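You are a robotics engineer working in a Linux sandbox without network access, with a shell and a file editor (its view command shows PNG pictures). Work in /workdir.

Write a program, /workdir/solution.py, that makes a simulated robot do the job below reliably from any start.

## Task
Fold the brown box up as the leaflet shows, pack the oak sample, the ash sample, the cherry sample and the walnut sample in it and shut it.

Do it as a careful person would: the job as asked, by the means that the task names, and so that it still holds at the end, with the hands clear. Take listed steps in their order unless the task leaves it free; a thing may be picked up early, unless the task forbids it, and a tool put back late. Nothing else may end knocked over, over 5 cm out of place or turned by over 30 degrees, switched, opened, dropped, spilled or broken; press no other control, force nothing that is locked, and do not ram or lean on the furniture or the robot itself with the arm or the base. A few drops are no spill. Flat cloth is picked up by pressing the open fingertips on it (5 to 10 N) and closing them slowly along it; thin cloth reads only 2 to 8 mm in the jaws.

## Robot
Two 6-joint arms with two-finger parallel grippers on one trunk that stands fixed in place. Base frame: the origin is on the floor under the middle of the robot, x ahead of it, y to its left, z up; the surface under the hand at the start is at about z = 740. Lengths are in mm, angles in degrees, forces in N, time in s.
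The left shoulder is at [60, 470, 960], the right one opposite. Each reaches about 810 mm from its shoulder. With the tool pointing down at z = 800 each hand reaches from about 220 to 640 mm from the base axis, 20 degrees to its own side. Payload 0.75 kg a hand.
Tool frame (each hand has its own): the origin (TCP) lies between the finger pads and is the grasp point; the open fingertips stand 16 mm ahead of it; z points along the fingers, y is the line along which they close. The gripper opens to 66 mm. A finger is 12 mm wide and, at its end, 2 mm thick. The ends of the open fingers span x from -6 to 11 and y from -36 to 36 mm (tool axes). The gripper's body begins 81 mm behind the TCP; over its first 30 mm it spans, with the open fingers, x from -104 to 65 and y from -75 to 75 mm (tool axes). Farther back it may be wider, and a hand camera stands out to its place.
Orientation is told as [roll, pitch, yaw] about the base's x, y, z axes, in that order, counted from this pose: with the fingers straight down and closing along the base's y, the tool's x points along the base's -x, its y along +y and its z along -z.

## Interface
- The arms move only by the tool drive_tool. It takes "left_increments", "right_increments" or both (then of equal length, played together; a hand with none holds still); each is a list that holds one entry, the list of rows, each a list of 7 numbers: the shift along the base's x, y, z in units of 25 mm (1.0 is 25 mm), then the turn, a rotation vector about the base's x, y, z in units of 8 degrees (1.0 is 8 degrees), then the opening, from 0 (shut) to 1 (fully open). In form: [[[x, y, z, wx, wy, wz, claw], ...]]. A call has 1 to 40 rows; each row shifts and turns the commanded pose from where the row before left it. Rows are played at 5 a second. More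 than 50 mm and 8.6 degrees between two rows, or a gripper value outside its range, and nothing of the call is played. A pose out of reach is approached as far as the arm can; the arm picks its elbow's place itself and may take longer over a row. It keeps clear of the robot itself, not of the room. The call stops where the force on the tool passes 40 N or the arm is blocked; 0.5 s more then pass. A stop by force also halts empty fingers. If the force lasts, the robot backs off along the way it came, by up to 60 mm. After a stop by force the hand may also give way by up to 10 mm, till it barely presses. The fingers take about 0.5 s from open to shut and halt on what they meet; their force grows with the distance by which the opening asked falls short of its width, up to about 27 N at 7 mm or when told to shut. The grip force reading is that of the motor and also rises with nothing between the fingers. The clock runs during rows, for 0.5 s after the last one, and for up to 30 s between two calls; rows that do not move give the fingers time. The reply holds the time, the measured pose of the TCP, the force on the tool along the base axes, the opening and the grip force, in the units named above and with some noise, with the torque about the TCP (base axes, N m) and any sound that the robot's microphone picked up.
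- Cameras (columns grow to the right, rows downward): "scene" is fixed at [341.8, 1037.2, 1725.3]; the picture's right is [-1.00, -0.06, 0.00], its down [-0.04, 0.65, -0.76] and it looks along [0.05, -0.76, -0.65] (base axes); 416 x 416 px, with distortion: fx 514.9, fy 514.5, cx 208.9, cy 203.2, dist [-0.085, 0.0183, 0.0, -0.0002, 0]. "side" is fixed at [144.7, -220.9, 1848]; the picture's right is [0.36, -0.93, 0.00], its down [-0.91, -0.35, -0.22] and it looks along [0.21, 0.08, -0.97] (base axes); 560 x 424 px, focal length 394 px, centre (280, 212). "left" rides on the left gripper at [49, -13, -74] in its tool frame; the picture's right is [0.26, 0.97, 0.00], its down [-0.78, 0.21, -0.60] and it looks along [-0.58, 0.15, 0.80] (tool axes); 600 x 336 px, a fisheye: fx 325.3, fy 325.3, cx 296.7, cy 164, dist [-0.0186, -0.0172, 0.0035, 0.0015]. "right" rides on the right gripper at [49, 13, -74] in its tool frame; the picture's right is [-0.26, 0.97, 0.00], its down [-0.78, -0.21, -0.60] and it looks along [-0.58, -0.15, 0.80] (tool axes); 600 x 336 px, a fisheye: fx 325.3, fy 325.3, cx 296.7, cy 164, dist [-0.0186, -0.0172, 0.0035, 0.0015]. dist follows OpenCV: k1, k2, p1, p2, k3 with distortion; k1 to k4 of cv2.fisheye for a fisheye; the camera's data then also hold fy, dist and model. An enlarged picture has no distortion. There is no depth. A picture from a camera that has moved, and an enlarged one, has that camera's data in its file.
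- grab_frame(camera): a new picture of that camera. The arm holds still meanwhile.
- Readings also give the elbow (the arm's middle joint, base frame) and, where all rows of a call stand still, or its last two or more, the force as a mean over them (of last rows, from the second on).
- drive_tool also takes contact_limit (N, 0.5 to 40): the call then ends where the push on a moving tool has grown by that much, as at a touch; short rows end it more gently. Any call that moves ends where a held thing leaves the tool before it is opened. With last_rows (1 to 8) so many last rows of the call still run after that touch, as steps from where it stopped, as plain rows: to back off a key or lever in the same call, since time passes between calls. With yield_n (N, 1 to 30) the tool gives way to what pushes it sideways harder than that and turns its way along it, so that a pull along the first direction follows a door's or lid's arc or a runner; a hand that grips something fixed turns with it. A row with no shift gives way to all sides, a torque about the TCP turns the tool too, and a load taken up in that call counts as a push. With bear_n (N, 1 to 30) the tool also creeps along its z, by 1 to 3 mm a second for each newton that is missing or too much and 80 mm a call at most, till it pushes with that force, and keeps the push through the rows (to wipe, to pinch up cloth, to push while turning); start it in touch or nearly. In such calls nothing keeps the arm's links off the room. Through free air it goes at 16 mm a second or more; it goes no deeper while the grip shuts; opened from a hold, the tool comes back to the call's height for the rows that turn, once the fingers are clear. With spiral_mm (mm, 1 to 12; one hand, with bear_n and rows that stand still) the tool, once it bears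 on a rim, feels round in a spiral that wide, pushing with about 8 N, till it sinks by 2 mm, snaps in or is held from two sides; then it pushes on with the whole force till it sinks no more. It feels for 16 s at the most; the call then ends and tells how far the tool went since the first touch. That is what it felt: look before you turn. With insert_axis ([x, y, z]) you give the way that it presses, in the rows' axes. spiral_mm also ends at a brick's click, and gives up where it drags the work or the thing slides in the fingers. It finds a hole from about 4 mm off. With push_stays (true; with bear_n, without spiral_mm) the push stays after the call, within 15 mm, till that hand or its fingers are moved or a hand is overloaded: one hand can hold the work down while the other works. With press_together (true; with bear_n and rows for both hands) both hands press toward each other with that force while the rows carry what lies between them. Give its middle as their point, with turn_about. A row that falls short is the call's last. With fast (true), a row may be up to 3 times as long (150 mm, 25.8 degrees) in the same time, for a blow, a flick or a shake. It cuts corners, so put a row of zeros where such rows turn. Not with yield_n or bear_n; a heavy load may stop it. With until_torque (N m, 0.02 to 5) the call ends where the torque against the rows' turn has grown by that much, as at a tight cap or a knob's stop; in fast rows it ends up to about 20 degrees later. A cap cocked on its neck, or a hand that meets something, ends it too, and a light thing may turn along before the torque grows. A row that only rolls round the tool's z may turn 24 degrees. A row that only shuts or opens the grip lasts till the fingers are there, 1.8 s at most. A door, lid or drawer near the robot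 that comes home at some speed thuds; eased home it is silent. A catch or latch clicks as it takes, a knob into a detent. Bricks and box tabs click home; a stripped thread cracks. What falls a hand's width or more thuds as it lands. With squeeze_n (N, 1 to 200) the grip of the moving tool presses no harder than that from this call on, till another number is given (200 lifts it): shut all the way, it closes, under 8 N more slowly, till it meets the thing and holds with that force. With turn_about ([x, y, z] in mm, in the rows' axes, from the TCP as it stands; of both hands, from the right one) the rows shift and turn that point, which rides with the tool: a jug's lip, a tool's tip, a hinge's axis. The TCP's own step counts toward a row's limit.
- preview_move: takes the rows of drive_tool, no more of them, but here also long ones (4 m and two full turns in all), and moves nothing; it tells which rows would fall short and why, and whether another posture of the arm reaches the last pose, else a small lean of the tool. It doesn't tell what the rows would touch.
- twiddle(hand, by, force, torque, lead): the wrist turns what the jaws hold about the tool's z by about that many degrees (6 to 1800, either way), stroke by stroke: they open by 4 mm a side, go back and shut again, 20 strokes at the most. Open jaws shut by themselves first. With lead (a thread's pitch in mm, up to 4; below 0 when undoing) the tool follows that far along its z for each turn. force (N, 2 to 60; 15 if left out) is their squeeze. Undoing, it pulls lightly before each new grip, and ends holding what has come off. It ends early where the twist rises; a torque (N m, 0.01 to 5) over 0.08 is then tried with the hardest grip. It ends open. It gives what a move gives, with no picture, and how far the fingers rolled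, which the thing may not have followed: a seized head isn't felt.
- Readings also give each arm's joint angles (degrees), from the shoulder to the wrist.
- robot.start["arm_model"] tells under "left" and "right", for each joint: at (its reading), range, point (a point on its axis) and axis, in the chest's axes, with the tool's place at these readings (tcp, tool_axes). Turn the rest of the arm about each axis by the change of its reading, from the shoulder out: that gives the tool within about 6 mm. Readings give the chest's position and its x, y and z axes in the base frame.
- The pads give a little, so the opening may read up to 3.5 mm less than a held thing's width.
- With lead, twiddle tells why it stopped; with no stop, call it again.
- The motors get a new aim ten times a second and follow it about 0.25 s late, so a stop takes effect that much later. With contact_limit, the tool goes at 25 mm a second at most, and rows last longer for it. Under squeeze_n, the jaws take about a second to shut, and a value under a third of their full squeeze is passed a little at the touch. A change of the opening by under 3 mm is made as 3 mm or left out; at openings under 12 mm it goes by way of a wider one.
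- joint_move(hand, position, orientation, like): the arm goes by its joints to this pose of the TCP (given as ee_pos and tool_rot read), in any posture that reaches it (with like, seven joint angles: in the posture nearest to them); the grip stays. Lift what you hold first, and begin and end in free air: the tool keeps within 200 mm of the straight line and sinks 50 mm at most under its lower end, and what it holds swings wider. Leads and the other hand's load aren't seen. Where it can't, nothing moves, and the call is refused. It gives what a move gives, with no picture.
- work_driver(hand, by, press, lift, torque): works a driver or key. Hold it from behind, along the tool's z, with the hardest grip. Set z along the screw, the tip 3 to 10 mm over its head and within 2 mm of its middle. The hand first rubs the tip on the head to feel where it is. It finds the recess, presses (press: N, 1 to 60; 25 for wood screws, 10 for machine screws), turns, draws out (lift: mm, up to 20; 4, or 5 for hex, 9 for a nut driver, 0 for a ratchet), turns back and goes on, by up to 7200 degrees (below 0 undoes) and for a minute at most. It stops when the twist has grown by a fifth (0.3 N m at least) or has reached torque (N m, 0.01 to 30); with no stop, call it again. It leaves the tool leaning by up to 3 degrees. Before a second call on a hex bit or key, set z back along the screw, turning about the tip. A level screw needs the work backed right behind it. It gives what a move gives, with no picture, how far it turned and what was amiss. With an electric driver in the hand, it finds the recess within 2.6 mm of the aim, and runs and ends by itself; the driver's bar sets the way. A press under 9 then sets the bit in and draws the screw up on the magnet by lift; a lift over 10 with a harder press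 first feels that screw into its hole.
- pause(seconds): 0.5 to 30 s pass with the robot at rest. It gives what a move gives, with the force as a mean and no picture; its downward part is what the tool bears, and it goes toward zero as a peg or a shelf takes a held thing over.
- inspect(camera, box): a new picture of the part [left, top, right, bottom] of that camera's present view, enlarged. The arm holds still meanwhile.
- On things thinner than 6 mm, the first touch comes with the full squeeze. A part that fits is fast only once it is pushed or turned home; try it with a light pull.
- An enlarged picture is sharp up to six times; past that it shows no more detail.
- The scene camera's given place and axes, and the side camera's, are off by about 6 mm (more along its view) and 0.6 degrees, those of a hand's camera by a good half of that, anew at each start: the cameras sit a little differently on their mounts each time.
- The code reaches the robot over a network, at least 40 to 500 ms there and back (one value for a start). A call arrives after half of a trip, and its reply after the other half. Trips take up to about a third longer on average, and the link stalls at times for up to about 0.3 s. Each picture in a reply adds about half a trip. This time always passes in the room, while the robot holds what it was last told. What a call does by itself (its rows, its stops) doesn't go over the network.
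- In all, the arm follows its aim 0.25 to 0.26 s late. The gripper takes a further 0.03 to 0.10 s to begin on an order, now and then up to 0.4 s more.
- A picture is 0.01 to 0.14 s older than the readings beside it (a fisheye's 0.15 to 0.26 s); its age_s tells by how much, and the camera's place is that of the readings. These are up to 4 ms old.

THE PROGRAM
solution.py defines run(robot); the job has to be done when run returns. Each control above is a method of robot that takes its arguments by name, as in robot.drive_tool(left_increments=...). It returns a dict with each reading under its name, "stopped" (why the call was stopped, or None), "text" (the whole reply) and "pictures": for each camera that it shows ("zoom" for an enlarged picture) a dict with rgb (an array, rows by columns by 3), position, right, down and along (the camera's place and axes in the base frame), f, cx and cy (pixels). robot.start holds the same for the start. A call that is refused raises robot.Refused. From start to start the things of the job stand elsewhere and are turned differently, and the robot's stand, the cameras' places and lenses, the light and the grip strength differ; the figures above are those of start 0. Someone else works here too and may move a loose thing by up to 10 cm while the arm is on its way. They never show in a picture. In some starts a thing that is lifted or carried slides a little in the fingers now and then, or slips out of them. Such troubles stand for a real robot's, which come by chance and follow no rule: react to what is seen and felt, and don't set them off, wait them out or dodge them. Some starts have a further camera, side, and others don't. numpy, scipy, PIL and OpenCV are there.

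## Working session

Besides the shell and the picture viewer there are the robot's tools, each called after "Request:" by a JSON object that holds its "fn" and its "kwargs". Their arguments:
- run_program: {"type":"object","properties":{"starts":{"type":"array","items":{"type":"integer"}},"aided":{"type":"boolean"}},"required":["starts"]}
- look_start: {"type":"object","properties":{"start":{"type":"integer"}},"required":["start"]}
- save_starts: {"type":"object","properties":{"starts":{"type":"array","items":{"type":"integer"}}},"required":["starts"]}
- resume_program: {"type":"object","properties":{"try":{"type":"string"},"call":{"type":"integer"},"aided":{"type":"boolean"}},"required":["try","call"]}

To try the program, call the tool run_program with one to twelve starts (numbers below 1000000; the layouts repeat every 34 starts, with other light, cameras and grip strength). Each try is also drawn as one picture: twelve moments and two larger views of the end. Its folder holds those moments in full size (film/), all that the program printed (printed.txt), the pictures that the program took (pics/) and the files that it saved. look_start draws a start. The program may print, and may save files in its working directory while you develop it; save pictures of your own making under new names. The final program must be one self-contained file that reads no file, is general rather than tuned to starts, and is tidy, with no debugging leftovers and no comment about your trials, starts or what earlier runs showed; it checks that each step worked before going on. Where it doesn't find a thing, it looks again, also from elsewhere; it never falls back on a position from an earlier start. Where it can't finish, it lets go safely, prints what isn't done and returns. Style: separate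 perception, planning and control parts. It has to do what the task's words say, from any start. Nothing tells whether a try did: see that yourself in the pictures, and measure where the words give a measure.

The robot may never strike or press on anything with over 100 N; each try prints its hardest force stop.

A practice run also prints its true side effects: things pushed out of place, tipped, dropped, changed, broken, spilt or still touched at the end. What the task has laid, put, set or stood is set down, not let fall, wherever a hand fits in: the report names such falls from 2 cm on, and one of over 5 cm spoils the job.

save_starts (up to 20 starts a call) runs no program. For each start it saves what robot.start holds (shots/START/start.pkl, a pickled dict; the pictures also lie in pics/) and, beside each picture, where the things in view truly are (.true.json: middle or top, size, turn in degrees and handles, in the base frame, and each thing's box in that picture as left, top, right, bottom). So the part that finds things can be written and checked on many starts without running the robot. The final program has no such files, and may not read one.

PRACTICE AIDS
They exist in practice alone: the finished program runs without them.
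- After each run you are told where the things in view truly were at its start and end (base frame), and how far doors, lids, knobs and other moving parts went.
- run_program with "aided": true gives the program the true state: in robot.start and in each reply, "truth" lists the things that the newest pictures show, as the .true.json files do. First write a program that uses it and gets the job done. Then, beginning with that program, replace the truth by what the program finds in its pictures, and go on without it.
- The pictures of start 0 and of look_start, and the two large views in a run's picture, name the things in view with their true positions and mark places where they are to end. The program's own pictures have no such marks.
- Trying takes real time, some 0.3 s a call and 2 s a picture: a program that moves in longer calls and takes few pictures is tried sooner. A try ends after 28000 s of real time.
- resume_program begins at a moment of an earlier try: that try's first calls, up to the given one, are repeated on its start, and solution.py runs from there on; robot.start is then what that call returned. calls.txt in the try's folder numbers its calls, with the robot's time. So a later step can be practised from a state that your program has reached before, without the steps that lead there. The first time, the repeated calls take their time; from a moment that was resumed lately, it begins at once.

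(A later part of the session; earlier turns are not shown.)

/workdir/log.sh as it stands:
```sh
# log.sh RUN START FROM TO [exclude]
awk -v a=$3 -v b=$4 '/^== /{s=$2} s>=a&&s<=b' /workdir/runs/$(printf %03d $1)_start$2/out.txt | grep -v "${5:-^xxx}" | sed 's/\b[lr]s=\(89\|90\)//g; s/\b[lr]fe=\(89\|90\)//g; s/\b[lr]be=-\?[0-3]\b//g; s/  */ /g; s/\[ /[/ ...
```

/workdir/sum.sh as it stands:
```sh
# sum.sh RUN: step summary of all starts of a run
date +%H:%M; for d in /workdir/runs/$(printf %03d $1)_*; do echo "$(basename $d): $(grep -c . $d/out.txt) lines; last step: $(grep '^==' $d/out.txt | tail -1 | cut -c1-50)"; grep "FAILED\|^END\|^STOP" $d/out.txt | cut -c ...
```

Request:
{"fn": "run_program", "kwargs": {"starts": [8,10,11,12,13,16,18,20,27], "aided": true}}

```text
start 8: the program ran to its end; ended at 387 s after 167 calls; force stops 0; side effects: sample box is still touched; picture: runs/056_start8/film.png
truly, at the start (base frame, mm): brown box middle [433.0, -95.0, 741.0], turned 4.0 degrees; oak sample middle [307.0, 380.0, 750.0], turned 78.0 degrees; brown box inside top [433.0, -93.0, 743.0], turned 4.0 degrees; ash sample middle [304.0, -338.0, 750.0], turned -121.0 degrees; cherry sample middle [506.0, 308.0, 750.0], turned -62.0 degrees; walnut sample middle [547.0, -351.0, 750.0], turned 16.0 degrees; brown box front wall middle [441.0, -211.0, 741.0], turned to -0.0 degrees (shut 90.0, open 0.0); brown box left front ear middle [330.0, -219.0, 741.0], turned to -0.0 degrees (shut 90.0, open 0.0); brown box left side middle [322.0, -102.0, 741.0], turned to 0.0 degrees (shut 90.0, open 0.0); brown box wall top middle [443.0, -239.0, 741.0], turned to -0.0 degrees (shut 90.0, open 0.0); brown box inner wall middle [445.0, -267.0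, 741.0], turned to 0.0 degrees (shut 90.0, open 0.0); brown box left lid wing middle [317.0, 130.0, 741.0], turned to 0.0 degrees (shut 90.0, open 0.0); brown box lid middle [418.0, 133.0, 741.0], turned to 0.0 degrees (shut 90.0, open 0.0); brown box left back ear middle [314.0, 14.0, 741.0], turned to 0.0 degrees (shut 90.0, open 0.0); brown box right front ear middle [552.0, -204.0, 741.0], turned to -0.0 degrees (shut 90.0, open 0.0); brown box right side middle [545.0, -87.0, 741.0], turned to 0.0 degrees (shut 90.0, open 0.0)
truly, at the end (base frame, mm): brown box middle [407.0, -70.0, 741.0], turned 4.0 degrees; oak sample middle [307.0, 380.0, 750.0], turned 78.0 degrees; brown box inside top [407.0, -69.0, 743.0], turned 4.0 degrees; ash sample middle [304.0, -338.0, 750.0], turned -121.0 degrees; cherry sample middle [518.0, 334.0, 750.0], turned -17.0 degrees; walnut sample middle [547.0, -351.0, 750.0], turned 16.0 degrees; brown box back wall middle [399.0, 46.0, 742.0], turned to 0.2 degrees (shut 90.0, open 0.0); brown box wall top middle [414.0, -159.0, 792.0], turned to 89.3 degrees (shut 90.0, open 0.0); brown box left back ear middle [307.0, 39.0, 766.0], turned to -10.9 degrees (shut 90.0, open 0.0); brown box right back ear middle [491.0, 52.0, 766.0], turned to -11.5 degrees (shut 90.0, open 0.0); brown box inner wall middle [413.0, -155.0, 767.0], turned to 89.9 degrees (shut 90.0, open 0.0); brown box front wall middle [414.0, -162.0, 767.0], turned to 89.4 degrees (shut 90.0, open 0.0); brown box left front ear middle [356.0, -163.0, 767.0], turned to 89.6 degrees (shut 90.0, open 0.0); brown box left side middle [321.0, -77.0, 767.0], turned to 89.2 degrees (shut 90.0, open 0.0); brown box right front ear middle [471.0, -155.0, 767.0], turned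 to 89.6 degrees (shut 90.0, open 0.0); brown box right side middle [494.0, -64.0, 767.0], turned to 89.2 degrees (shut 90.0, open 0.0)
truly, parts that move: brown box front wall turns from 90 (shut) to 0 (open) degrees: -0 at the start, -0.2 to 90.5 on the way, 89.4 at the end; brown box left front ear turns from 90 (shut) to 0 (open) degrees: -0 at the start, -27.3 to 143.7 on the way, 89.6 at the end; brown box left side turns from 90 (shut) to 0 (open) degrees: 0 at the start, 0 to 146.1 on the way, 89.2 at the end; brown box wall top turns from 90 (shut) to 0 (open) degrees: -0 at the start, -0 to 100.9 on the way, 89.3 at the end; brown box inner wall turns from 90 (shut) to 0 (open) degrees: 0 at the start, -0.3 to 99.1 on the way, 89.9 at the end; brown box left lid wing turns from 90 (shut) to 0 (open) degrees: 0 at the start, 0 to 0.2 on the way, 0.2 at the end; brown box lid turns from 90 (shut) to 0 (open) degrees: 0 at the start, -0.5 to 0 on the way, -0.4 at the end; brown box left back ear turns from 90 (shut) to 0 (open) degrees: 0 at the start, -27.2 to 0.2 on the way, -10.9 at the end

start 10: the program ran to its end; ended at 361 s after 171 calls; force stops 0; side effects: sample box is still touched; picture: runs/056_start10/film.png
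truly, at the start (base frame, mm): brown box middle [390.0, -76.0, 741.0], turned 33.0 degrees; oak sample middle [450.0, 372.0, 750.0], turned -30.0 degrees; brown box inside top [389.0, -75.0, 743.0], turned 33.0 degrees; ash sample middle [406.0, -419.0, 750.0], turned -89.0 degrees; cherry sample middle [628.0, 273.0, 750.0], turned 168.0 degrees; walnut sample middle [540.0, -530.0, 750.0], turned 91.0 degrees; brown box left front ear middle [359.0, -235.0, 741.0], turned to -0.0 degrees (shut 90.0, open 0.0); brown box left side middle [296.0, -136.0, 741.0], turned to 0.0 degrees (shut 90.0, open 0.0); brown box front wall middle [453.0, -175.0, 741.0], turned to -0.0 degrees (shut 90.0, open 0.0); brown box wall top middle [468.0, -199.0, 741.0], turned to -0.0 degrees (shut 90.0, open 0.0); brown box inner wall middle [483.0, -222.0, 741.0], turned to -0.0 degrees (shut 90.0, open 0.0); brown box lid middle [268.0, 116.0, 741.0], turned to -0.0 degrees (shut 90.0, open 0.0); brown box back wall middle [328.0, 22.0, 741.0], turned to -0.0 degrees (shut 90.0, open 0.0); brown box left lid wing middle [180.0, 64.0, 741.0], turned to 0.0 degrees (shut 90.0, open 0.0); brown box left back ear middle [234.0, -38.0, 741.0], turned to 0.0 degrees (shut 90.0, open 0.0); brown box right front ear middle [548.0, -115.0, 741.0], turned to -0.0 degrees (shut 90.0, open 0.0)
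truly, at the end (base frame, mm): brown box middle [399.0, -71.0, 741.0], turned 4.0 degrees; oak sample middle [450.0, 372.0, 750.0], turned -30.0 degrees; brown box inside top [398.0, -69.0, 743.0], turned 4.0 degrees; ash sample middle [406.0, -419.0, 750.0], turned -89.0 degrees; cherry sample middle [515.0, 452.0, 750.0], turned 178.0 degrees; walnut sample middle [540.0, -530.0, 750.0], turned 91.0 degrees; brown box back wall middle [389.0, 46.0, 742.0], turned to 0.5 degrees (shut 90.0, open 0.0); brown box inner wall middle [406.0, -168.0, 795.0], turned to 48.5 degrees (shut 90.0, open 0.0); brown box wall top middle [408.0, -193.0, 783.0], turned to 61.5 degrees (shut 90.0, open 0.0); brown box left back ear middle [295.0, 37.0, 766.0], turned to -13.3 degrees (shut 90.0, open 0.0); brown box right back ear middle [486.0, 51.0, 766.0], turned to -19.2 degrees (shut 90.0, open 0.0); brown box front wall middle [407.0, -178.0, 761.0], turned to 50.0 degrees (shut 90.0, open 0.0); brown box right front ear middle [464.0, -156.0, 768.0], turned to 86.3 degrees (shut 90.0, open 0.0); brown box left front ear middle [347.0, -166.0, 769.0], turned to 83.8 degrees (shut 90.0, open 0.0); brown box right side middle [486.0, -64.0, 767.0], turned to 87.6 degrees (shut 90.0, open 0.0); brown box left side middle [310.0, -78.0, 767.0], turned to 86.0 degrees (shut 90.0, open 0.0)
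truly, parts that move: brown box left front ear turns from 90 (shut) to 0 (open) degrees: -0 at the start, -31.6 to 140.7 on the way, 83.8 at the end; brown box left side turns from 90 (shut) to 0 (open) degrees: 0 at the start, 0 to 147.7 on the way, 86 at the end; brown box front wall turns from 90 (shut) to 0 (open) degrees: -0 at the start, -0.3 to 90.5 on the way, 50 at the end; brown box wall top turns from 90 (shut) to 0 (open) degrees: -0 at the start, -0 to 108.3 on the way, 61.5 at the end; brown box inner wall turns from 90 (shut) to 0 (open) degrees: -0 at the start, -0 to 85.7 on the way, 48.5 at the end; brown box lid turns from 90 (shut) to 0 (open) degrees: -0 at the start, -0.5 to -0 on the way, -0.4 at the end; brown box back wall turns from 90 (shut) to 0 (open) degrees: -0 at the start, -0 to 0.7 on the way, 0.5 at the end; brown box left lid wing turns from 90 (shut) to 0 (open) degrees: 0 at the start, 0 to 0.4 on the way, 0.4 at the end

start 11: the program ran to its end; ended at 111 s after 66 calls; force stops 0; side effects: none; picture: runs/056_start11/film.png
truly, at the start (base frame, mm): brown box middle [490.0, -54.0, 741.0], turned 18.0 degrees; oak sample middle [414.0, 372.0, 750.0], turned -34.0 degrees; brown box inside top [489.0, -53.0, 743.0], turned 18.0 degrees; ash sample middle [475.0, -340.0, 750.0], turned -108.0 degrees; cherry sample middle [549.0, 373.0, 750.0], turned 48.0 degrees; walnut sample middle [663.0, -267.0, 750.0], turned 92.0 degrees; brown box left lid wing middle [320.0, 134.0, 741.0], turned to 0.0 degrees (shut 90.0, open 0.0); brown box left back ear middle [347.0, 21.0, 741.0], turned to 0.0 degrees (shut 90.0, open 0.0); brown box left side middle [384.0, -89.0, 741.0], turned to 0.0 degrees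 (shut 90.0, open 0.0); brown box lid middle [418.0, 162.0, 741.0], turned to 0.0 degrees (shut 90.0, open 0.0); brown box back wall middle [453.0, 57.0, 741.0], turned to -0.0 degrees (shut 90.0, open 0.0); brown box left front ear middle [421.0, -201.0, 741.0], turned to -0.0 degrees (shut 90.0, open 0.0); brown box lid flap middle [384.0, 264.0, 741.0], turned to 0.0 degrees (shut 90.0, open 0.0); brown box right lid wing middle [513.0, 198.0, 741.0], turned to 0.0 degrees (shut 90.0, open 0.0); brown box front wall middle [527.0, -165.0, 741.0], turned to -0.0 degrees (shut 90.0, open 0.0); brown box right back ear middle [559.0, 91.0, 741.0], turned to 0.0 degrees (shut 90.0, open 0.0)
truly, at the end (base frame, mm): brown box middle [402.0, -66.0, 742.0], turned 4.0 degrees; oak sample middle [414.0, 372.0, 750.0], turned -34.0 degrees; brown box inside top [402.0, -64.0, 743.0], turned 4.0 degrees; ash sample middle [475.0, -340.0, 750.0], turned -108.0 degrees; cherry sample middle [549.0, 373.0, 750.0], turned 48.0 degrees; walnut sample middle [612.0, -385.0, 750.0], turned 91.0 degrees; brown box front wall middle [411.0, -182.0, 742.0], turned to 0.0 degrees (shut 90.0, open 0.0); brown box lid middle [384.0, 162.0, 741.0], turned to 0.0 degrees (shut 90.0, open 0.0); brown box lid flap middle [376.0, 268.0, 742.0], turned to 0.2 degrees (shut 90.0, open 0.0); brown box wall top middle [413.0, -211.0, 742.0], turned to -0.0 degrees (shut 90.0, open 0.0); brown box inner wall middle [415.0, -239.0, 742.0], turned to -0.0 degrees (shut 90.0, open 0.0); brown box left front ear middle [299.0, -192.0, 742.0], turned to 0.0 degrees (shut 90.0, open 0.0); brown box left lid wing middle [283.0, 157.0, 742.0], turned to 0.1 degrees (shut 90.0, open 0.0); brown box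 right lid wing middle [485.0, 173.0, 742.0], turned to 0.2 degrees (shut 90.0, open 0.0); brown box left side middle [290.0, -74.0, 742.0], turned to 0.1 degrees (shut 90.0, open 0.0); brown box right front ear middle [522.0, -175.0, 742.0], turned to 0.0 degrees (shut 90.0, open 0.0)
truly, parts that move: brown box left lid wing turns from 90 (shut) to 0 (open) degrees: 0 at the start, 0 to 0.1 on the way, 0.1 at the end; brown box left back ear turns from 90 (shut) to 0 (open) degrees: 0 at the start, 0 to 0 on the way, 0 at the end; brown box left side turns from 90 (shut) to 0 (open) degrees: 0 at the start, 0 to 0.1 on the way, 0.1 at the end; brown box lid turns from 90 (shut) to 0 (open) degrees: 0 at the start, 0 to 0 on the way, 0 at the end; brown box back wall turns from 90 (shut) to 0 (open) degrees: -0 at the start, -0 to -0 on the way, -0 at the end; brown box left front ear turns from 90 (shut) to 0 (open) degrees: -0 at the start, -0 to -0 on the way, 0 at the end; brown box lid flap turns from 90 (shut) to 0 (open) degrees: 0 at the start, 0 to 0.2 on the way, 0.2 at the end; brown box right lid wing turns from 90 (shut) to 0 (open) degrees: 0 at the start, 0 to 0.2 on the way, 0.2 at the end

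start 12: the program ran to its end; ended at 402 s after 175 calls; force stops 0; side effects: sample box is still touched; picture: runs/056_start12/film.png
truly, at the start (base frame, mm): brown box middle [450.0, -97.0, 741.0], turned 5.0 degrees; oak sample middle [505.0, 351.0, 750.0], turned 35.0 degrees; brown box inside top [450.0, -95.0, 743.0], turned 5.0 degrees; ash sample middle [458.0, -366.0, 750.0], turned -133.0 degrees; cherry sample middle [684.0, 271.0, 750.0], turned 161.0 degrees; walnut sample middle [675.0, -394.0, 750.0], turned 98.0 degrees; brown box left lid wing middle [328.0, 124.0, 741.0], turned to 0.0 degrees (shut 90.0, open 0.0); brown box left front ear middle [350.0, -224.0, 741.0], turned to -0.0 degrees (shut 90.0, open 0.0); brown box lid middle [429.0, 130.0, 741.0], turned to 0.0 degrees (shut 90.0, open 0.0); brown box front wall middle [461.0, -213.0, 741.0], turned to -0.0 degrees (shut 90.0, open 0.0); brown box left side middle [339.0, -107.0, 741.0], turned to 0.0 degrees (shut 90.0, open 0.0); brown box wall top middle [464.0, -242.0, 741.0], turned to -0.0 degrees (shut 90.0, open 0.0); brown box left back ear middle [328.0, 8.0, 741.0], turned to 0.0 degrees (shut 90.0, open 0.0); brown box inner wall middle [466.0, -269.0, 741.0], turned to 0.0 degrees (shut 90.0, open 0.0); brown box lid flap middle [419.0, 237.0, 741.0], turned to 0.0 degrees (shut 90.0, open 0.0); brown box back wall middle [439.0, 19.0, 741.0], turned to -0.0 degrees (shut 90.0, open 0.0)
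truly, at the end (base frame, mm): brown box middle [411.0, -65.0, 741.0], turned 3.0 degrees; oak sample middle [505.0, 351.0, 750.0], turned 35.0 degrees; brown box inside top [411.0, -64.0, 743.0], turned 3.0 degrees; ash sample middle [457.0, -376.0, 750.0], turned -166.0 degrees; cherry sample middle [605.0, 435.0, 750.0], turned 162.0 degrees; walnut sample middle [601.0, -402.0, 750.0], turned 98.0 degrees; brown box back wall middle [405.0, 51.0, 742.0], turned to 0.4 degrees (shut 90.0, open 0.0); brown box wall top middle [416.0, -154.0, 792.0], turned to 88.8 degrees (shut 90.0, open 0.0); brown box right back ear middle [499.0, 55.0, 766.0], turned to -14.3 degrees (shut 90.0, open 0.0); brown box left back ear middle [313.0, 45.0, 766.0], turned to -11.5 degrees (shut 90.0, open 0.0); brown box inner wall middle [415.0, -150.0, 767.0], turned to 90.4 degrees (shut 90.0, open 0.0); brown box front wall middle [416.0, -157.0, 767.0], turned to 89.4 degrees (shut 90.0, open 0.0); brown box left front ear middle [358.0, -157.0, 767.0], turned to 89.6 degrees (shut 90.0, open 0.0); brown box right side middle [498.0, -61.0, 767.0], turned to 89.1 degrees (shut 90.0, open 0.0); brown box right front ear middle [473.0, -151.0, 767.0], turned to 89.6 degrees (shut 90.0, open 0.0); brown box left side middle [324.0, -70.0, 767.0], turned to 89.1 degrees (shut 90.0, open 0.0)
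truly, parts that move: brown box left lid wing turns from 90 (shut) to 0 (open) degrees: 0 at the start, 0 to 0.2 on the way, 0.2 at the end; brown box left front ear turns from 90 (shut) to 0 (open) degrees: -0 at the start, -27.9 to 139.7 on the way, 89.6 at the end; brown box lid turns from 90 (shut) to 0 (open) degrees: 0 at the start, -0.5 to 0 on the way, -0.5 at the end; brown box front wall turns from 90 (shut) to 0 (open) degrees: -0 at the start, -0.2 to 90.5 on the way, 89.4 at the end; brown box left side turns from 90 (shut) to 0 (open) degrees: 0 at the start, 0 to 146.7 on the way, 89.1 at the end; brown box wall top turns from 90 (shut) to 0 (open) degrees: -0 at the start, -0 to 111 on the way, 88.8 at the end; brown box left back ear turns from 90 (shut) to 0 (open) degrees: 0 at the start, -27.9 to 0.2 on the way, -11.5 at the end; brown box inner wall turns from 90 (shut) to 0 (open) degrees: 0 at the start, 0 to 98.4 on the way, 90.4 at the end

start 13: the program ran to its end; ended at 420 s after 199 calls; force stops 0; side effects: sample box is still touched; picture: runs/056_start13/film.png
truly, at the start (base frame, mm): brown box middle [474.0, -86.0, 741.0], turned 23.0 degrees; oak sample middle [425.0, 358.0, 750.0], turned -84.0 degrees; brown box inside top [474.0, -84.0, 743.0], turned 23.0 degrees; ash sample middle [641.0, -370.0, 750.0], turned 140.0 degrees; cherry sample middle [611.0, 168.0, 750.0], turned 174.0 degrees; walnut sample middle [272.0, -443.0, 750.0], turned 115.0 degrees; brown box left front ear middle [418.0, -238.0, 741.0], turned to -0.0 degrees (shut 90.0, open 0.0); brown box left side middle [372.0, -130.0, 741.0], turned to 0.0 degrees (shut 90.0, open 0.0); brown box wall top middle [532.0,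 -219.0, 741.0], turned to -0.0 degrees (shut 90.0, open 0.0); brown box front wall middle [520.0, -193.0, 741.0], turned to -0.0 degrees (shut 90.0, open 0.0); brown box inner wall middle [543.0, -245.0, 741.0], turned to 0.0 degrees (shut 90.0, open 0.0); brown box left lid wing middle [290.0, 87.0, 741.0], turned to 0.0 degrees (shut 90.0, open 0.0); brown box left back ear middle [326.0, -23.0, 741.0], turned to 0.0 degrees (shut 90.0, open 0.0); brown box lid middle [385.0, 124.0, 741.0], turned to 0.0 degrees (shut 90.0, open 0.0); brown box back wall middle [428.0, 22.0, 741.0], turned to -0.0 degrees (shut 90.0, open 0.0); brown box lid flap middle [343.0, 222.0, 741.0], turned to 0.0 degrees (shut 90.0, open 0.0)
truly, at the end (base frame, mm): brown box middle [414.0, -66.0, 741.0], turned 5.0 degrees; oak sample middle [425.0, 358.0, 750.0], turned -84.0 degrees; brown box inside top [414.0, -65.0, 743.0], turned 5.0 degrees; ash sample middle [641.0, -370.0, 750.0], turned 140.0 degrees; cherry sample middle [520.0, 322.0, 750.0], turned 162.0 degrees; walnut sample middle [272.0, -443.0, 750.0], turned 115.0 degrees; brown box back wall middle [403.0, 50.0, 741.0], turned to 0.2 degrees (shut 90.0, open 0.0); brown box inner wall middle [423.0, -165.0, 795.0], turned to 51.3 degrees (shut 90.0, open 0.0); brown box wall top middle [425.0, -189.0, 783.0], turned to 57.5 degrees (shut 90.0, open 0.0); brown box right back ear middle [497.0, 57.0, 766.0], turned to -11.6 degrees (shut 90.0, open 0.0); brown box left back ear middle [310.0, 40.0, 766.0], turned to -11.1 degrees (shut 90.0, open 0.0); brown box front wall middle [424.0, -174.0, 761.0], turned to 49.3 degrees (shut 90.0, open 0.0); brown box left front ear middle [363.0, -163.0, 769.0], turned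 to 83.1 degrees (shut 90.0, open 0.0); brown box right front ear middle [481.0, -151.0, 769.0], turned to 85.5 degrees (shut 90.0, open 0.0); brown box right side middle [502.0, -58.0, 767.0], turned to 85.8 degrees (shut 90.0, open 0.0); brown box left side middle [326.0, -74.0, 767.0], turned to 85.2 degrees (shut 90.0, open 0.0)
truly, parts that move: brown box left front ear turns from 90 (shut) to 0 (open) degrees: -0 at the start, -27.6 to 139.2 on the way, 83.1 at the end; brown box left side turns from 90 (shut) to 0 (open) degrees: 0 at the start, 0 to 146.2 on the way, 85.2 at the end; brown box wall top turns from 90 (shut) to 0 (open) degrees: -0 at the start, -0 to 101.7 on the way, 57.5 at the end; brown box front wall turns from 90 (shut) to 0 (open) degrees: -0 at the start, -0.2 to 90.5 on the way, 49.3 at the end; brown box inner wall turns from 90 (shut) to 0 (open) degrees: 0 at the start, -0.1 to 95.3 on the way, 51.3 at the end; brown box left lid wing turns from 90 (shut) to 0 (open) degrees: 0 at the start, 0 to 0.2 on the way, 0.2 at the end; brown box left back ear turns from 90 (shut) to 0 (open) degrees: 0 at the start, -27.6 to 0.2 on the way, -11.1 at the end; brown box lid turns from 90 (shut) to 0 (open) degrees: 0 at the start, -0.4 to 0 on the way, -0.4 at the end

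start 16: the program ran to its end; ended at 430 s after 203 calls; force stops 0; side effects: sample box is still touched; picture: runs/056_start16/film.png
truly, at the start (base frame, mm): brown box middle [340.0, -103.0, 741.0], turned -12.0 degrees; oak sample middle [594.0, 124.0, 750.0], turned 124.0 degrees; brown box inside top [340.0, -101.0, 743.0], turned -12.0 degrees; ash sample middle [544.0, -293.0, 750.0], turned -76.0 degrees; cherry sample middle [605.0, 392.0, 750.0], turned -151.0 degrees; walnut sample middle [423.0, -435.0, 750.0], turned 93.0 degrees; brown box right front ear middle [426.0, -240.0, 741.0], turned to -0.0 degrees (shut 90.0, open 0.0); brown box inner wall middle [305.0, -272.0, 741.0], turned to 0.0 degrees (shut 90.0, open 0.0); brown box wall top middle [311.0, -245.0, 741.0], turned to -0.0 degrees (shut 90.0, open 0.0); brown box front wall middle [316.0, -217.0, 741.0], turned to -0.0 degrees (shut 90.0, open 0.0); brown box left back ear middle [254.0, 33.0, 741.0], turned to 0.0 degrees (shut 90.0, open 0.0); brown box right side middle [449.0, -125.0, 741.0], turned to 0.0 degrees (shut 90.0, open 0.0); brown box left lid wing middle [287.0, 144.0, 741.0], turned to 0.0 degrees (shut 90.0, open 0.0); brown box back wall middle [363.0, 12.0, 741.0], turned to -0.0 degrees (shut 90.0, open 0.0); brown box lid middle [386.0, 121.0, 741.0], turned to 0.0 degrees (shut 90.0, open 0.0); brown box left front ear middle [207.0, -196.0, 741.0], turned to -0.0 degrees (shut 90.0, open 0.0)
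truly, at the end (base frame, mm): brown box middle [400.0, -67.0, 741.0], turned 3.0 degrees; oak sample middle [499.0, 354.0, 750.0], turned 164.0 degrees; brown box inside top [400.0, -66.0, 743.0], turned 3.0 degrees; ash sample middle [515.0, -332.0, 750.0], turned -164.0 degrees; cherry sample middle [605.0, 392.0, 750.0], turned -151.0 degrees; walnut sample middle [423.0, -435.0, 750.0], turned 93.0 degrees; brown box back wall middle [394.0, 49.0, 742.0], turned to 0.7 degrees (shut 90.0, open 0.0); brown box inner wall middle [405.0, -166.0, 795.0], turned to 50.4 degrees (shut 90.0, open 0.0); brown box wall top middle [406.0, -190.0, 783.0], turned to 58.8 degrees (shut 90.0, open 0.0); brown box left back ear middle [299.0, 43.0, 766.0], turned to -14.8 degrees (shut 90.0, open 0.0); brown box right back ear middle [497.0, 48.0, 766.0], turned to -36.9 degrees (shut 90.0, open 0.0); brown box front wall middle [406.0, -175.0, 761.0], turned to 49.7 degrees (shut 90.0, open 0.0); brown box right side middle [486.0, -63.0, 767.0], turned to 90.5 degrees (shut 90.0, open 0.0); brown box right front ear middle [462.0, -154.0, 766.0], turned to 87.6 degrees (shut 90.0, open 0.0); brown box left front ear middle [346.0, -162.0, 768.0], turned to 84.0 degrees (shut 90.0, open 0.0); brown box left side middle [312.0, -72.0, 767.0], turned to 86.2 degrees (shut 90.0, open 0.0)
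truly, parts that move: brown box right front ear turns from 90 (shut) to 0 (open) degrees: -0 at the start, -71.6 to 136.1 on the way, 87.6 at the end; brown box inner wall turns from 90 (shut) to 0 (open) degrees: 0 at the start, 0 to 88.4 on the way, 50.4 at the end; brown box wall top turns from 90 (shut) to 0 (open) degrees: -0 at the start, -0 to 103.7 on the way, 58.8 at the end; brown box front wall turns from 90 (shut) to 0 (open) degrees: -0 at the start, -0.2 to 90.5 on the way, 49.7 at the end; brown box left back ear turns from 90 (shut) to 0 (open) degrees: 0 at the start, -33.9 to 0.2 on the way, -14.8 at the end; brown box right side turns from 90 (shut) to 0 (open) degrees: 0 at the start, 0 to 158.8 on the way, 90.5 at the end; brown box left lid wing turns from 90 (shut) to 0 (open) degrees: 0 at the start, 0 to 0.2 on the way, 0.2 at the end; brown box back wall turns from 90 (shut) to 0 (open) degrees: -0 at the start, -0 to 0.7 on the way, 0.7 at the end

start 18: the program ran to its end; ended at 359 s after 151 calls; force stops 0; side effects: sample box is still touched; picture: runs/056_start18/film.png
truly, at the start (base frame, mm): brown box middle [425.0, 42.0, 741.0], turned -176.0 degrees; oak sample middle [490.0, 362.0, 750.0], turned -153.0 degrees; brown box inside top [425.0, 41.0, 743.0], turned -176.0 degrees; ash sample middle [432.0, -441.0, 750.0], turned -91.0 degrees; cherry sample middle [378.0, 518.0, 750.0], turned 39.0 degrees; walnut sample middle [648.0, -359.0, 750.0], turned -98.0 degrees; brown box right back ear middle [322.0, -82.0, 741.0], turned to 0.0 degrees (shut 90.0, open 0.0); brown box back wall middle [434.0, -74.0, 741.0], turned to -0.0 degrees (shut 90.0, open 0.0); brown box right lid wing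 middle [341.0, -196.0, 741.0], turned to 0.0 degrees (shut 90.0, open 0.0); brown box right side middle [313.0, 34.0, 741.0], turned to 0.0 degrees (shut 90.0, open 0.0); brown box lid middle [442.0, -185.0, 741.0], turned to 0.0 degrees (shut 90.0, open 0.0); brown box right front ear middle [305.0, 151.0, 741.0], turned to -0.0 degrees (shut 90.0, open 0.0); brown box front wall middle [416.0, 159.0, 741.0], turned to -0.0 degrees (shut 90.0, open 0.0); brown box wall top middle [414.0, 187.0, 741.0], turned to -0.0 degrees (shut 90.0, open 0.0); brown box inner wall middle [412.0, 215.0, 741.0], turned to 0.0 degrees (shut 90.0, open 0.0); brown box left back ear middle [545.0, -65.0, 741.0], turned to 0.0 degrees (shut 90.0, open 0.0)
truly, at the end (base frame, mm): brown box middle [405.0, 65.0, 741.0], turned 179.0 degrees; oak sample middle [490.0, 362.0, 750.0], turned -153.0 degrees; brown box inside top [405.0, 63.0, 743.0], turned 179.0 degrees; ash sample middle [432.0, -441.0, 750.0], turned -91.0 degrees; cherry sample middle [378.0, 518.0, 750.0], turned 39.0 degrees; walnut sample middle [600.0, -371.0, 750.0], turned -98.0 degrees; brown box back wall middle [403.0, -52.0, 741.0], turned to 0.2 degrees (shut 90.0, open 0.0); brown box inner wall middle [407.0, 162.0, 794.0], turned to 50.7 degrees (shut 90.0, open 0.0); brown box wall top middle [407.0, 187.0, 783.0], turned to 61.1 degrees (shut 90.0, open 0.0); brown box right back ear middle [310.0, -50.0, 766.0], turned to -9.9 degrees (shut 90.0, open 0.0); brown box left back ear middle [497.0, -52.0, 766.0], turned to -12.3 degrees (shut 90.0, open 0.0); brown box front wall middle [407.0, 172.0, 761.0], turned to 50.3 degrees (shut 90.0, open 0.0); brown box left front ear middle [466.0, 154.0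, 768.0], turned to 86.8 degrees (shut 90.0, open 0.0); brown box right front ear middle [347.0, 158.0, 769.0], turned to 82.9 degrees (shut 90.0, open 0.0); brown box left side middle [493.0, 63.0, 767.0], turned to 86.1 degrees (shut 90.0, open 0.0); brown box right side middle [316.0, 66.0, 767.0], turned to 84.7 degrees (shut 90.0, open 0.0)
truly, parts that move: brown box right back ear turns from 90 (shut) to 0 (open) degrees: 0 at the start, -25.5 to 0.1 on the way, -9.9 at the end; brown box back wall turns from 90 (shut) to 0 (open) degrees: -0 at the start, -0.1 to 0.8 on the way, 0.2 at the end; brown box right lid wing turns from 90 (shut) to 0 (open) degrees: 0 at the start, 0 to 0.2 on the way, 0.2 at the end; brown box right side turns from 90 (shut) to 0 (open) degrees: 0 at the start, 0 to 145.5 on the way, 84.7 at the end; brown box lid turns from 90 (shut) to 0 (open) degrees: 0 at the start, -0.5 to 0.1 on the way, -0.4 at the end; brown box right front ear turns from 90 (shut) to 0 (open) degrees: -0 at the start, -25.6 to 138.3 on the way, 82.9 at the end; brown box front wall turns from 90 (shut) to 0 (open) degrees: -0 at the start, -0.2 to 90.5 on the way, 50.3 at the end; brown box wall top turns from 90 (shut) to 0 (open) degrees: -0 at the start, -0 to 107.4 on the way, 61.1 at the end

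start 20: the program ran to its end; ended at 46 s after 25 calls; force stops 0; side effects: none; picture: runs/056_start20/film.png
truly, at the start (base frame, mm): brown box middle [353.0, -13.0, 741.0], turned 13.0 degrees; oak sample middle [230.0, 417.0, 750.0], turned -60.0 degrees; brown box inside top [352.0, -12.0, 743.0], turned 13.0 degrees; ash sample middle [317.0, -298.0, 750.0], turned 31.0 degrees; cherry sample middle [536.0, 398.0, 750.0], turned 47.0 degrees; walnut sample middle [416.0, -437.0, 750.0], turned 121.0 degrees; brown box inner wall middle [391.0, -182.0, 741.0], turned to 0.0 degrees (shut 90.0, open 0.0); brown box wall top middle [385.0, -155.0, 741.0], turned to -0.0 degrees (shut 90.0, open 0.0); brown box front wall middle [379.0, -127.0, 741.0], turned to -0.0 degrees (shut 90.0, open 0.0); brown box left front ear middle [270.0, -153.0, 741.0], turned to -0.0 degrees (shut 90.0, open 0.0); brown box right front ear middle [488.0, -103.0, 741.0], turned to -0.0 degrees (shut 90.0, open 0.0); brown box left back ear middle [218.0, 75.0, 741.0], turned to 0.0 degrees (shut 90.0, open 0.0); brown box left side middle [244.0, -38.0, 741.0], turned to 0.0 degrees (shut 90.0, open 0.0); brown box back wall middle [327.0, 100.0, 741.0], turned to -0.0 degrees (shut 90.0, open 0.0); brown box left lid wing middle [202.0, 190.0, 741.0], turned to 0.0 degrees (shut 90.0, open 0.0); brown box lid middle [302.0, 209.0, 741.0], turned to 0.0 degrees (shut 90.0, open 0.0)
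truly, at the end (base frame, mm): brown box middle [353.0, -13.0, 741.0], turned 13.0 degrees; oak sample middle [230.0, 417.0, 750.0], turned -60.0 degrees; brown box inside top [352.0, -12.0, 743.0], turned 13.0 degrees; ash sample middle [317.0, -298.0, 750.0], turned 31.0 degrees; cherry sample middle [536.0, 398.0, 750.0], turned 47.0 degrees; walnut sample middle [416.0, -437.0, 750.0], turned 121.0 degrees; brown box lid flap middle [278.0, 313.0, 741.0], turned to 0.0 degrees (shut 90.0, open 0.0); brown box left lid wing middle [202.0, 190.0, 741.0], turned to 0.0 degrees (shut 90.0, open 0.0); brown box lid middle [302.0, 209.0, 741.0], turned to 0.0 degrees (shut 90.0, open 0.0); brown box right lid wing middle [400.0, 235.0, 741.0], turned to 0.0 degrees (shut 90.0, open 0.0); brown box inner wall middle [391.0, -182.0, 741.0], turned to 0.0 degrees (shut 90.0, open 0.0); brown box wall top middle [385.0, -155.0, 741.0], turned to -0.0 degrees (shut 90.0, open 0.0); brown box left front ear middle [270.0, -153.0, 741.0], turned to -0.0 degrees (shut 90.0, open 0.0); brown box left back ear middle [218.0, 75.0, 741.0], turned to 0.0 degrees (shut 90.0, open 0.0); brown box front wall middle [379.0, -127.0, 741.0], turned to -0.0 degrees (shut 90.0, open 0.0); brown box back wall middle [327.0, 100.0, 741.0], turned to -0.0 degrees (shut 90.0, open 0.0)
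truly, parts that move: brown box inner wall turns from 90 (shut) to 0 (open) degrees: 0 at the start, 0 to 0 on the way, 0 at the end; brown box wall top turns from 90 (shut) to 0 (open) degrees: -0 at the start, -0 to -0 on the way, -0 at the end; brown box front wall turns from 90 (shut) to 0 (open) degrees: -0 at the start, -0 to -0 on the way, -0 at the end; brown box left front ear turns from 90 (shut) to 0 (open) degrees: -0 at the start, -0 to -0 on the way, -0 at the end; brown box right front ear turns from 90 (shut) to 0 (open) degrees: -0 at the start, -0 to -0 on the way, -0 at the end; brown box left back ear turns from 90 (shut) to 0 (open) degrees: 0 at the start, 0 to 0 on the way, 0 at the end; brown box left side turns from 90 (shut) to 0 (open) degrees: 0 at the start, 0 to 0 on the way, 0 at the end; brown box back wall turns from 90 (shut) to 0 (open) degrees: -0 at the start, -0 to -0 on the way, -0 at the end

start 27: the program ran to its end; ended at 502 s after 198 calls; force stops 0; side effects: sample box is still touched; picture: runs/056_start27/film.png
truly, at the start (base frame, mm): brown box middle [364.0, -130.0, 741.0], turned 2.0 degrees; oak sample middle [492.0, 322.0, 750.0], turned 173.0 degrees; brown box inside top [364.0, -128.0, 743.0], turned 2.0 degrees; ash sample middle [328.0, -609.0, 750.0], turned -107.0 degrees; cherry sample middle [625.0, 69.0, 750.0], turned -129.0 degrees; walnut sample middle [361.0, -402.0, 750.0], turned -53.0 degrees; brown box left lid wing middle [256.0, 99.0, 741.0], turned to 0.0 degrees (shut 90.0, open 0.0); brown box left back ear middle [249.0, -16.0, 741.0], turned to 0.0 degrees (shut 90.0, open 0.0); brown box lid middle [358.0, 99.0, 741.0], turned to 0.0 degrees (shut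 90.0, open 0.0); brown box back wall middle [361.0, -13.0, 741.0], turned to -0.0 degrees (shut 90.0, open 0.0); brown box inner wall middle [368.0, -303.0, 741.0], turned to 0.0 degrees (shut 90.0, open 0.0); brown box wall top middle [368.0, -275.0, 741.0], turned to -0.0 degrees (shut 90.0, open 0.0); brown box front wall middle [367.0, -246.0, 741.0], turned to -0.0 degrees (shut 90.0, open 0.0); brown box left front ear middle [255.0, -250.0, 741.0], turned to -0.0 degrees (shut 90.0, open 0.0); brown box lid flap middle [355.0, 205.0, 741.0], turned to 0.0 degrees (shut 90.0, open 0.0); brown box right lid wing middle [459.0, 105.0, 741.0], turned to 0.0 degrees (shut 90.0, open 0.0)
truly, at the end (base frame, mm): brown box middle [400.0, -78.0, 741.0], turned 1.0 degrees; oak sample middle [514.0, 341.0, 750.0], turned 164.0 degrees; brown box inside top [399.0, -76.0, 743.0], turned 1.0 degrees; ash sample middle [328.0, -609.0, 750.0], turned -107.0 degrees; cherry sample middle [428.0, 413.0, 750.0], turned 172.0 degrees; walnut sample middle [361.0, -402.0, 750.0], turned -53.0 degrees; brown box back wall middle [398.0, 39.0, 742.0], turned to 0.4 degrees (shut 90.0, open 0.0); brown box inner wall middle [401.0, -174.0, 793.0], turned to 53.5 degrees (shut 90.0, open 0.0); brown box wall top middle [401.0, -200.0, 784.0], turned to 61.8 degrees (shut 90.0, open 0.0); brown box right back ear middle [491.0, 39.0, 766.0], turned to -11.5 degrees (shut 90.0, open 0.0); brown box left back ear middle [305.0, 37.0, 766.0], turned to -9.8 degrees (shut 90.0, open 0.0); brown box front wall middle [401.0, -185.0, 761.0], turned to 51.1 degrees (shut 90.0, open 0.0); brown box left front ear middle [342.0, -170.0, 768.0], turned to 84.6 degrees (shut 90.0, open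 0.0); brown box right side middle [488.0, -77.0, 767.0], turned to 86.2 degrees (shut 90.0, open 0.0); brown box left side middle [312.0, -79.0, 767.0], turned to 86.7 degrees (shut 90.0, open 0.0); brown box right front ear middle [460.0, -167.0, 768.0], turned to 86.5 degrees (shut 90.0, open 0.0)
truly, parts that move: brown box left lid wing turns from 90 (shut) to 0 (open) degrees: 0 at the start, 0 to 0.2 on the way, 0.2 at the end; brown box left back ear turns from 90 (shut) to 0 (open) degrees: 0 at the start, -25.2 to 0.3 on the way, -9.8 at the end; brown box lid turns from 90 (shut) to 0 (open) degrees: 0 at the start, -0.5 to 0 on the way, -0.4 at the end; brown box back wall turns from 90 (shut) to 0 (open) degrees: -0 at the start, -0 to 0.5 on the way, 0.4 at the end; brown box inner wall turns from 90 (shut) to 0 (open) degrees: 0 at the start, 0 to 95.9 on the way, 53.5 at the end; brown box wall top turns from 90 (shut) to 0 (open) degrees: -0 at the start, -0 to 110.5 on the way, 61.8 at the end; brown box front wall turns from 90 (shut) to 0 (open) degrees: -0 at the start, -0.2 to 90.3 on the way, 51.1 at the end; brown box left front ear turns from 90 (shut) to 0 (open) degrees: -0 at the start, -25.3 to 137.8 on the way, 84.6 at the end
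```

```bash
cd /workdir && ./sum.sh 56 | grep -v "left the tool"; F='s/\b[lr]be=-\?[0-9]*//g; s/_front//; s/  */ /g'; for s in 10 8; do echo "--- $s"; ./log.sh 56 $s 5 6 "nip\|settle\|lift<\|see \|STOP" | sed "$F" | cut -c1-130| tail -28; done
```

```text
15:34
056_start10: 160 lines; last step: == 6 locking its tabs real 328 oak[450, 372, 750]-
END real 374 clock 361 iw=48 wt=62 lbe=-13 rbe=-19 fw=50 rfe=86 lfe=84 rs=88 ls=86 oak[450, 372, 750]-30/0 ash[406, -419, 750]-89/0 che[515, 452, 750]178/0 wal[540, -530, 750]91/0
056_start11: 65 lines; last step: == 2 laying the blank out real 53 oak[414, 372, 75
FAILED 2 laying the blank out Trouble('the blank does not come to its place') 
END real 131 clock 110  oak[414, 372, 750]-34/0 ash[475, -340, 750]-108/0 che[549, 373, 750]48/0 wal[612, -385, 750]91/0
056_start12: 162 lines; last step: == 6 locking its tabs real 352 oak[505, 351, 750]3
END real 401 clock 401 wt=89 rbe=-14 lbe=-12 iw=90 fw=89 lfe=90 rs=89 rfe=90 ls=89 oak[505, 351, 750]35/0 ash[457, -376, 750]-166/0 che[605, 435, 750]162/0 wal[601, -402, 750]98/0
056_start13: 188 lines; last step: == 6 locking its tabs real 353 oak[425, 358, 750]-
STOP None ['right hand out of reach, approached as far as the arm can: row 1 (row 1: joint 2 at its end (1 is at the shoulder); short by 12.0 mm and 2.0 degrees)']
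END real 402 clock 420 iw=51 wt=58 rbe=-12 lbe=-11 fw=49 lfe=83 rfe=86 rs=86 ls=85 oak[425, 358, 750]-84/0 ash[641, -370, 750]140/0 che[520, 322, 750]162/0 wal[272, -443, 750]115/0
056_start16: 188 lines; last step: == 6 locking its tabs real 354 oak[499, 354, 750]1
END real 400 clock 429 iw=50 wt=59 lbe=-15 rbe=-37 fw=50 rs=90 rfe=88 lfe=84 ls=86 oak[499, 354, 750]164/0 ash[515, -332, 750]-164/0 che[605, 392, 750]-151/0 wal[423, -435, 750]93/0
056_start18: 140 lines; last step: == 6 locking its tabs real 298 oak[490, 362, 750]-
END real 346 clock 358 iw=51 wt=61 rbe=-10 lbe=-12 fw=50 lfe=87 rfe=83 ls=86 rs=85 oak[490, 362, 750]-153/0 ash[432, -441, 750]-91/0 che[378, 518, 750]39/0 wal[600, -371, 750]-98/0
056_start20: 27 lines; last step: == 1 making room real 37 oak[230, 417, 750]-60/0 a
STOP None ["left hand out of reach, approached as far as the arm can: row 12 (row 12: the arm would meet the robot's body; short by 10.0 mm and 1.0 degrees)"]
STOP None ["left hand out of reach, approached as far as the arm can: row 1 (row 1: the arm would meet the robot's body; short by 13.0 mm and 2.0 degrees)"]
FAILED 1 making room Trouble('a pose is out of reach') 
END real 44 clock 45  oak[230, 417, 750]-60/0 ash[317, -298, 750]31/0 che[536, 398, 750]47/0 wal[416, -437, 750]121/0
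056_start27: 186 lines; last step: == 6 locking its tabs real 404 oak[514, 341, 750]1
END real 456 clock 500 iw=54 wt=62 rbe=-12 lbe=-10 fw=51 lfe=85 rs=86 ls=87 rfe=86 oak[514, 341, 750]164/0 ash[328, -609, 750]-107/0 che[428, 413, 750]172/0 wal[361, -402, 750]-53/0
056_start8: 157 lines; last step: == 6 locking its tabs real 340 oak[307, 380, 750]7
END real 389 clock 386 wt=89 lbe=-11 rbe=-12 iw=90 fw=89 lfe=90 ls=89 rfe=90 rs=89 oak[307, 380, 750]78/0 ash[304, -338, 750]-121/0 che[518, 334, 750]-17/0 wal[547, -351, 750]16/0
--- 10
296 curl R[-0 -113 69] e[-0 1 -1] F[-1 -3 2] w50 iw=27 wt=61 fw=35 lfe=81 rfe=86 ls=86 rs=88 B(-3,-1,0) 
298 curl R[-1 -126 53] e[-1 2 -2] F[0 -3 5] w50 iw=26 wt=79 fw=13 lfe=81 rfe=86 ls=86 rs=88 B(-3,-1,0) 
300 curl R[-2 -116 49] e[-2 2 -1] F[-5 -5 3] w50 iw=25 wt=92 fw=16 lfe=81 rfe=86 ls=86 rs=88 B(-3,-1,0) 
305 curl R[-2 -109 41] e[-2 2 -0] F[-2 -2 4] w50 iw=23 wt=108 fw=15 lfe=86 rfe=86 ls=86 rs=88 B(-3,-1,0) 
308 curl R[1 -153 53] e[1 1 0] F[5 4 -2] w50 iw=12 wt=62 fw=13 lfe=81 rfe=86 ls=86 rs=88 B(-3,-1,0) 
== 6 locking its tabs real 328 oak[450, 372, 750]-30/0 ash[406, -419, 750]-89/0 che[515, 452, 750]178/0 wal[540, -530, 750]91/0
315 lock R[2 -149 8] e[2 1 1] F[-4 -1 3] w65 iw=12 wt=61 fw=13 rfe=86 lfe=81 ls=86 rs=88 B(-3,-1,0) 
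319 lock R[-1 -126 26] e[-1 -2 -1] F[2 -3 -5] w66 iw=12 wt=61 fw=36 lfe=81 rfe=86 ls=86 rs=88 B(-3,-1,0) 
320 lock R[-1 -114 37] e[-1 -2 -0] F[-0 -3 -5] w66 iw=12 wt=61 fw=58 lfe=84 rfe=86 rs=88 ls=84 B(-3,-1,0) 
321 lock R[-1 -103 42] e[-1 -1 1] F[-1 -3 -4] w66 iw=12 wt=61 fw=75 lfe=87 rfe=88 rs=87 ls=83 B(-3,-1,0) 
322 lock R[-2 -96 44] e[-2 -0 1] F[-1 -4 -1] w66 iw=12 wt=61 fw=84 rs=87 ls=83 B(-3,-1,0) 
323 lock R[-0 -95 40] e[-0 -2 0] F[-2 -2 3] w60 iw=12 wt=60 fw=84 rs=87 ls=83 B(-3,-1,0) 
326 lock R[0 -97 38] e[0 -4 -1] F[-0 -2 -2] w52 wt=69 iw=15 fw=82 rs=87 ls=84 B(-3,-1,0) 
329 lock R[-2 -97 35] e[-2 -4 -4] F[-2 -3 3] w48 iw=19 wt=86 fw=84 B(-3,-1,-1) 
331 lock R[-2 -97 35] e[-2 -4 -5] F[-4 -4 7] w45 iw=29 wt=88 fw=84 B(-3,-1,-1) 
332 lock R[-2 -96 30] e[-2 -3 -4] F[-4 -3 6] w42 iw=39 wt=86 fw=86 B(-3,-1,-1) 
333 lock R[-3 -94 23] e[-3 -1 -3] F[0 1 5] w36 iw=39 wt=97 fw=88 B(-3,-1,-1) 
335 lock R[-1 -94 15] e[-1 -1 -3] F[2 3 4] w25 iw=58 fw=89 wt=98 B(-3,-1,-1) 
337 lock R[-2 -90 14] e[-2 3 1] F[5 5 0] w21 iw=65 fw=89 wt=95 B(-3,-1,-1) 
339 lock R[-2 -83 16] e[-2 5 -0] F[6 7 -5] w19 fw=89 iw=78 wt=86 B(-3,-1,-1) 
343 lock R[-1 -84 14] e[-1 5 -0] F[-3 -1 22] w20 iw=86 fw=90 wt=79 B(-4,-1,-1) 
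345 lock R[-2 -83 16] e[-2 1 2] F[-5 -2 5] w20 iw=84 fw=90 wt=80 B(-3,-1,-1) 
348 grip<lock R[-1 -83 16] e[-1 1 2] F[1 1 -0] w35 iw=74 fw=88 wt=81 B(-3,-1,-1) 
354 lock R[-3 -88 61] e[-3 -1 -1] F[-2 -3 2] w66 iw=48 wt=62 fw=52 lfe=84 rfe=86 rs=88 ls=86 B(-3,-1,-1) 
356 lock R[2 -86 53] e[2 1 0] F[3 1 14] w66 iw=56 wt=65 fw=50 rfe=88 lfe=88 B(-3,-1,-1) 
357 lock R[2 -86 53] e[2 1 -0] F[4 3 24] w66 iw=56 wt=65 fw=50 rfe=88 lfe=88 B(-3,-1,-1) 
359 lock R[2 -86 53] e[2 0 -0] F[6 3 33] w66 iw=57 wt=64 fw=50 rfe=88 lfe=88 B(-3,-1,-1) 
END real 374 clock 361 iw=48 wt=62 fw=50 rfe=86 lfe=84 rs=88 ls=86 oak[450, 372, 750]-30/0 ash[406, -419, 750]-89/0 che[515, 452, 
--- 8
317 curl R[-2 -116 71] e[-2 -1 0] F[-6 -4 4] w50 iw=30 wt=42 fw=48 lfe=83 rfe=85 ls=85 rs=86 B(-1,-1,-0) 
319 curl R[-0 -129 54] e[-0 -2 -0] F[2 -2 5] w50 iw=28 wt=58 fw=32 lfe=83 rfe=85 ls=85 rs=86 B(-1,-1,-0) 
321 curl R[-1 -120 48] e[-1 -2 -1] F[-3 -5 4] w50 iw=27 wt=80 fw=31 lfe=83 rfe=85 ls=85 rs=86 B(-1,-1,-0) 
327 curl R[-1 -114 42] e[-1 -4 1] F[-5 -7 8] w50 wt=101 iw=21 fw=31 ls=88 rs=88 B(-1,-1,-0) 
329 curl R[0 -155 54] e[0 -0 1] F[5 3 -3] w50 iw=13 wt=57 fw=22 lfe=83 rfe=86 ls=85 rs=86 B(-1,-1,-0) 
== 6 locking its tabs real 340 oak[307, 380, 750]78/0 ash[304, -338, 750]-121/0 che[518, 334, 750]-17/0 wal[547, -351, 750]16/0
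338 lock R[-1 -149 7] e[-1 0 1] F[-3 -1 2] w66 iw=13 wt=57 fw=22 lfe=83 rfe=86 ls=85 rs=86 B(-1,-1,-0) 
340 lock R[-2 -123 27] e[-2 2 1] F[0 -2 -6] w66 iw=13 wt=57 fw=44 lfe=83 rfe=86 ls=85 rs=86 B(-1,-1,-0) 
342 lock R[-2 -113 35] e[-2 -1 -2] F[-0 -4 -5] w66 iw=13 wt=57 fw=61 lfe=85 rfe=86 ls=84 rs=86 B(-1,-1,-0/t1) 
344 lock R[-2 -102 40] e[-2 -0 -2] F[1 -3 -6] w66 iw=13 wt=57 fw=79 lfe=88 rfe=88 ls=84 rs=85 B(-1,-1,-0) 
345 lock R[-3 -97 41] e[-3 -1 -1] F[-2 -6 -2] w66 iw=13 wt=56 fw=87 lfe=92 ls=84 rs=85 B(-1,-1,-0) 
346 lock R[1 -97 40] e[1 -4 1] F[-1 -2 2] w60 iw=13 wt=55 fw=86 ls=84 rs=85 B(-1,-1,-0) 
348 lock R[1 -98 39] e[1 -4 -0] F[0 -2 -2] w53 iw=14 wt=64 fw=85 ls=84 rs=85 B(-1,-1,-0) 
351 lock R[-2 -98 36] e[-2 -5 -4] F[-3 -2 4] w50 iw=21 wt=80 fw=86 lfe=91 rfe=91 ls=87 rs=87 B(-1,-1,-0) 
353 lock R[-4 -97 33] e[-4 -4 -6] F[-5 -4 2] w47 iw=23 wt=92 fw=86 B(-1,-1,-0) 
355 lock R[-3 -96 28] e[-3 -3 -6] F[-4 -3 5] w42 iw=26 wt=97 fw=88 B(-1,-1,-0) 
356 lock R[-2 -96 22] e[-2 -3 -4] F[1 1 5] w36 iw=38 wt=97 fw=88 B(-1,-1,-0) 
360 lock R[-0 -96 16] e[-0 -2 -2] F[3 1 2] w27 iw=54 fw=89 wt=97 B(-1,-1,-0) 
361 lock R[0 -92 15] e[0 1 2] F[4 3 4] w21 iw=63 fw=89 wt=96 B(-1,-0,-0) 
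364 lock R[-1 -85 17] e[-1 3 1] F[1 4 -3] w18 iw=80 fw=89 wt=85 B(-1,-0,-0) 
368 lock R[-1 -90 10] e[-1 -2 -4] F[-4 -5 23] w9 iw=99 fw=90 wt=81 B(-1,-0,-0) heard: click, click 
370 lock R[-2 -87 11] e[-2 -3 -3] F[-4 -6 0] w18 iw=98 fw=90 wt=81 B(-1,-0,-0) 
372 grip<lock R[-1 -85 11] e[-1 -1 -3] F[-2 -2 1] w35 iw=98 fw=90 wt=81 B(-1,-0,-0) 
378 lock R[-1 -87 61] e[-1 -0 -1] F[1 -0 2] w66 wt=81 iw=98 fw=90 B(-2,-0,-0) 
381 lock R[-1 -87 52] e[-1 -1 -1] F[-1 1 14] w66 wt=86 iw=94 fw=90 B(-2,-0,-0) 
382 lock R[-1 -87 51] e[-1 -0 -2] F[-2 2 23] w66 wt=89 iw=90 fw=90 B(-2,1,-0) 
384 lock R[-1 -87 51] e[-1 -1 -2] F[-2 0 31] w66 wt=89 iw=90 fw=90 B(-2,1,-0) 
END real 389 clock 386 wt=89 iw=90 fw=89 oak[307, 380, 750]78/0 ash[304, -338, 750]-121/0 che[518, 334, 750]-17/0 wal[547, -351, 7
```

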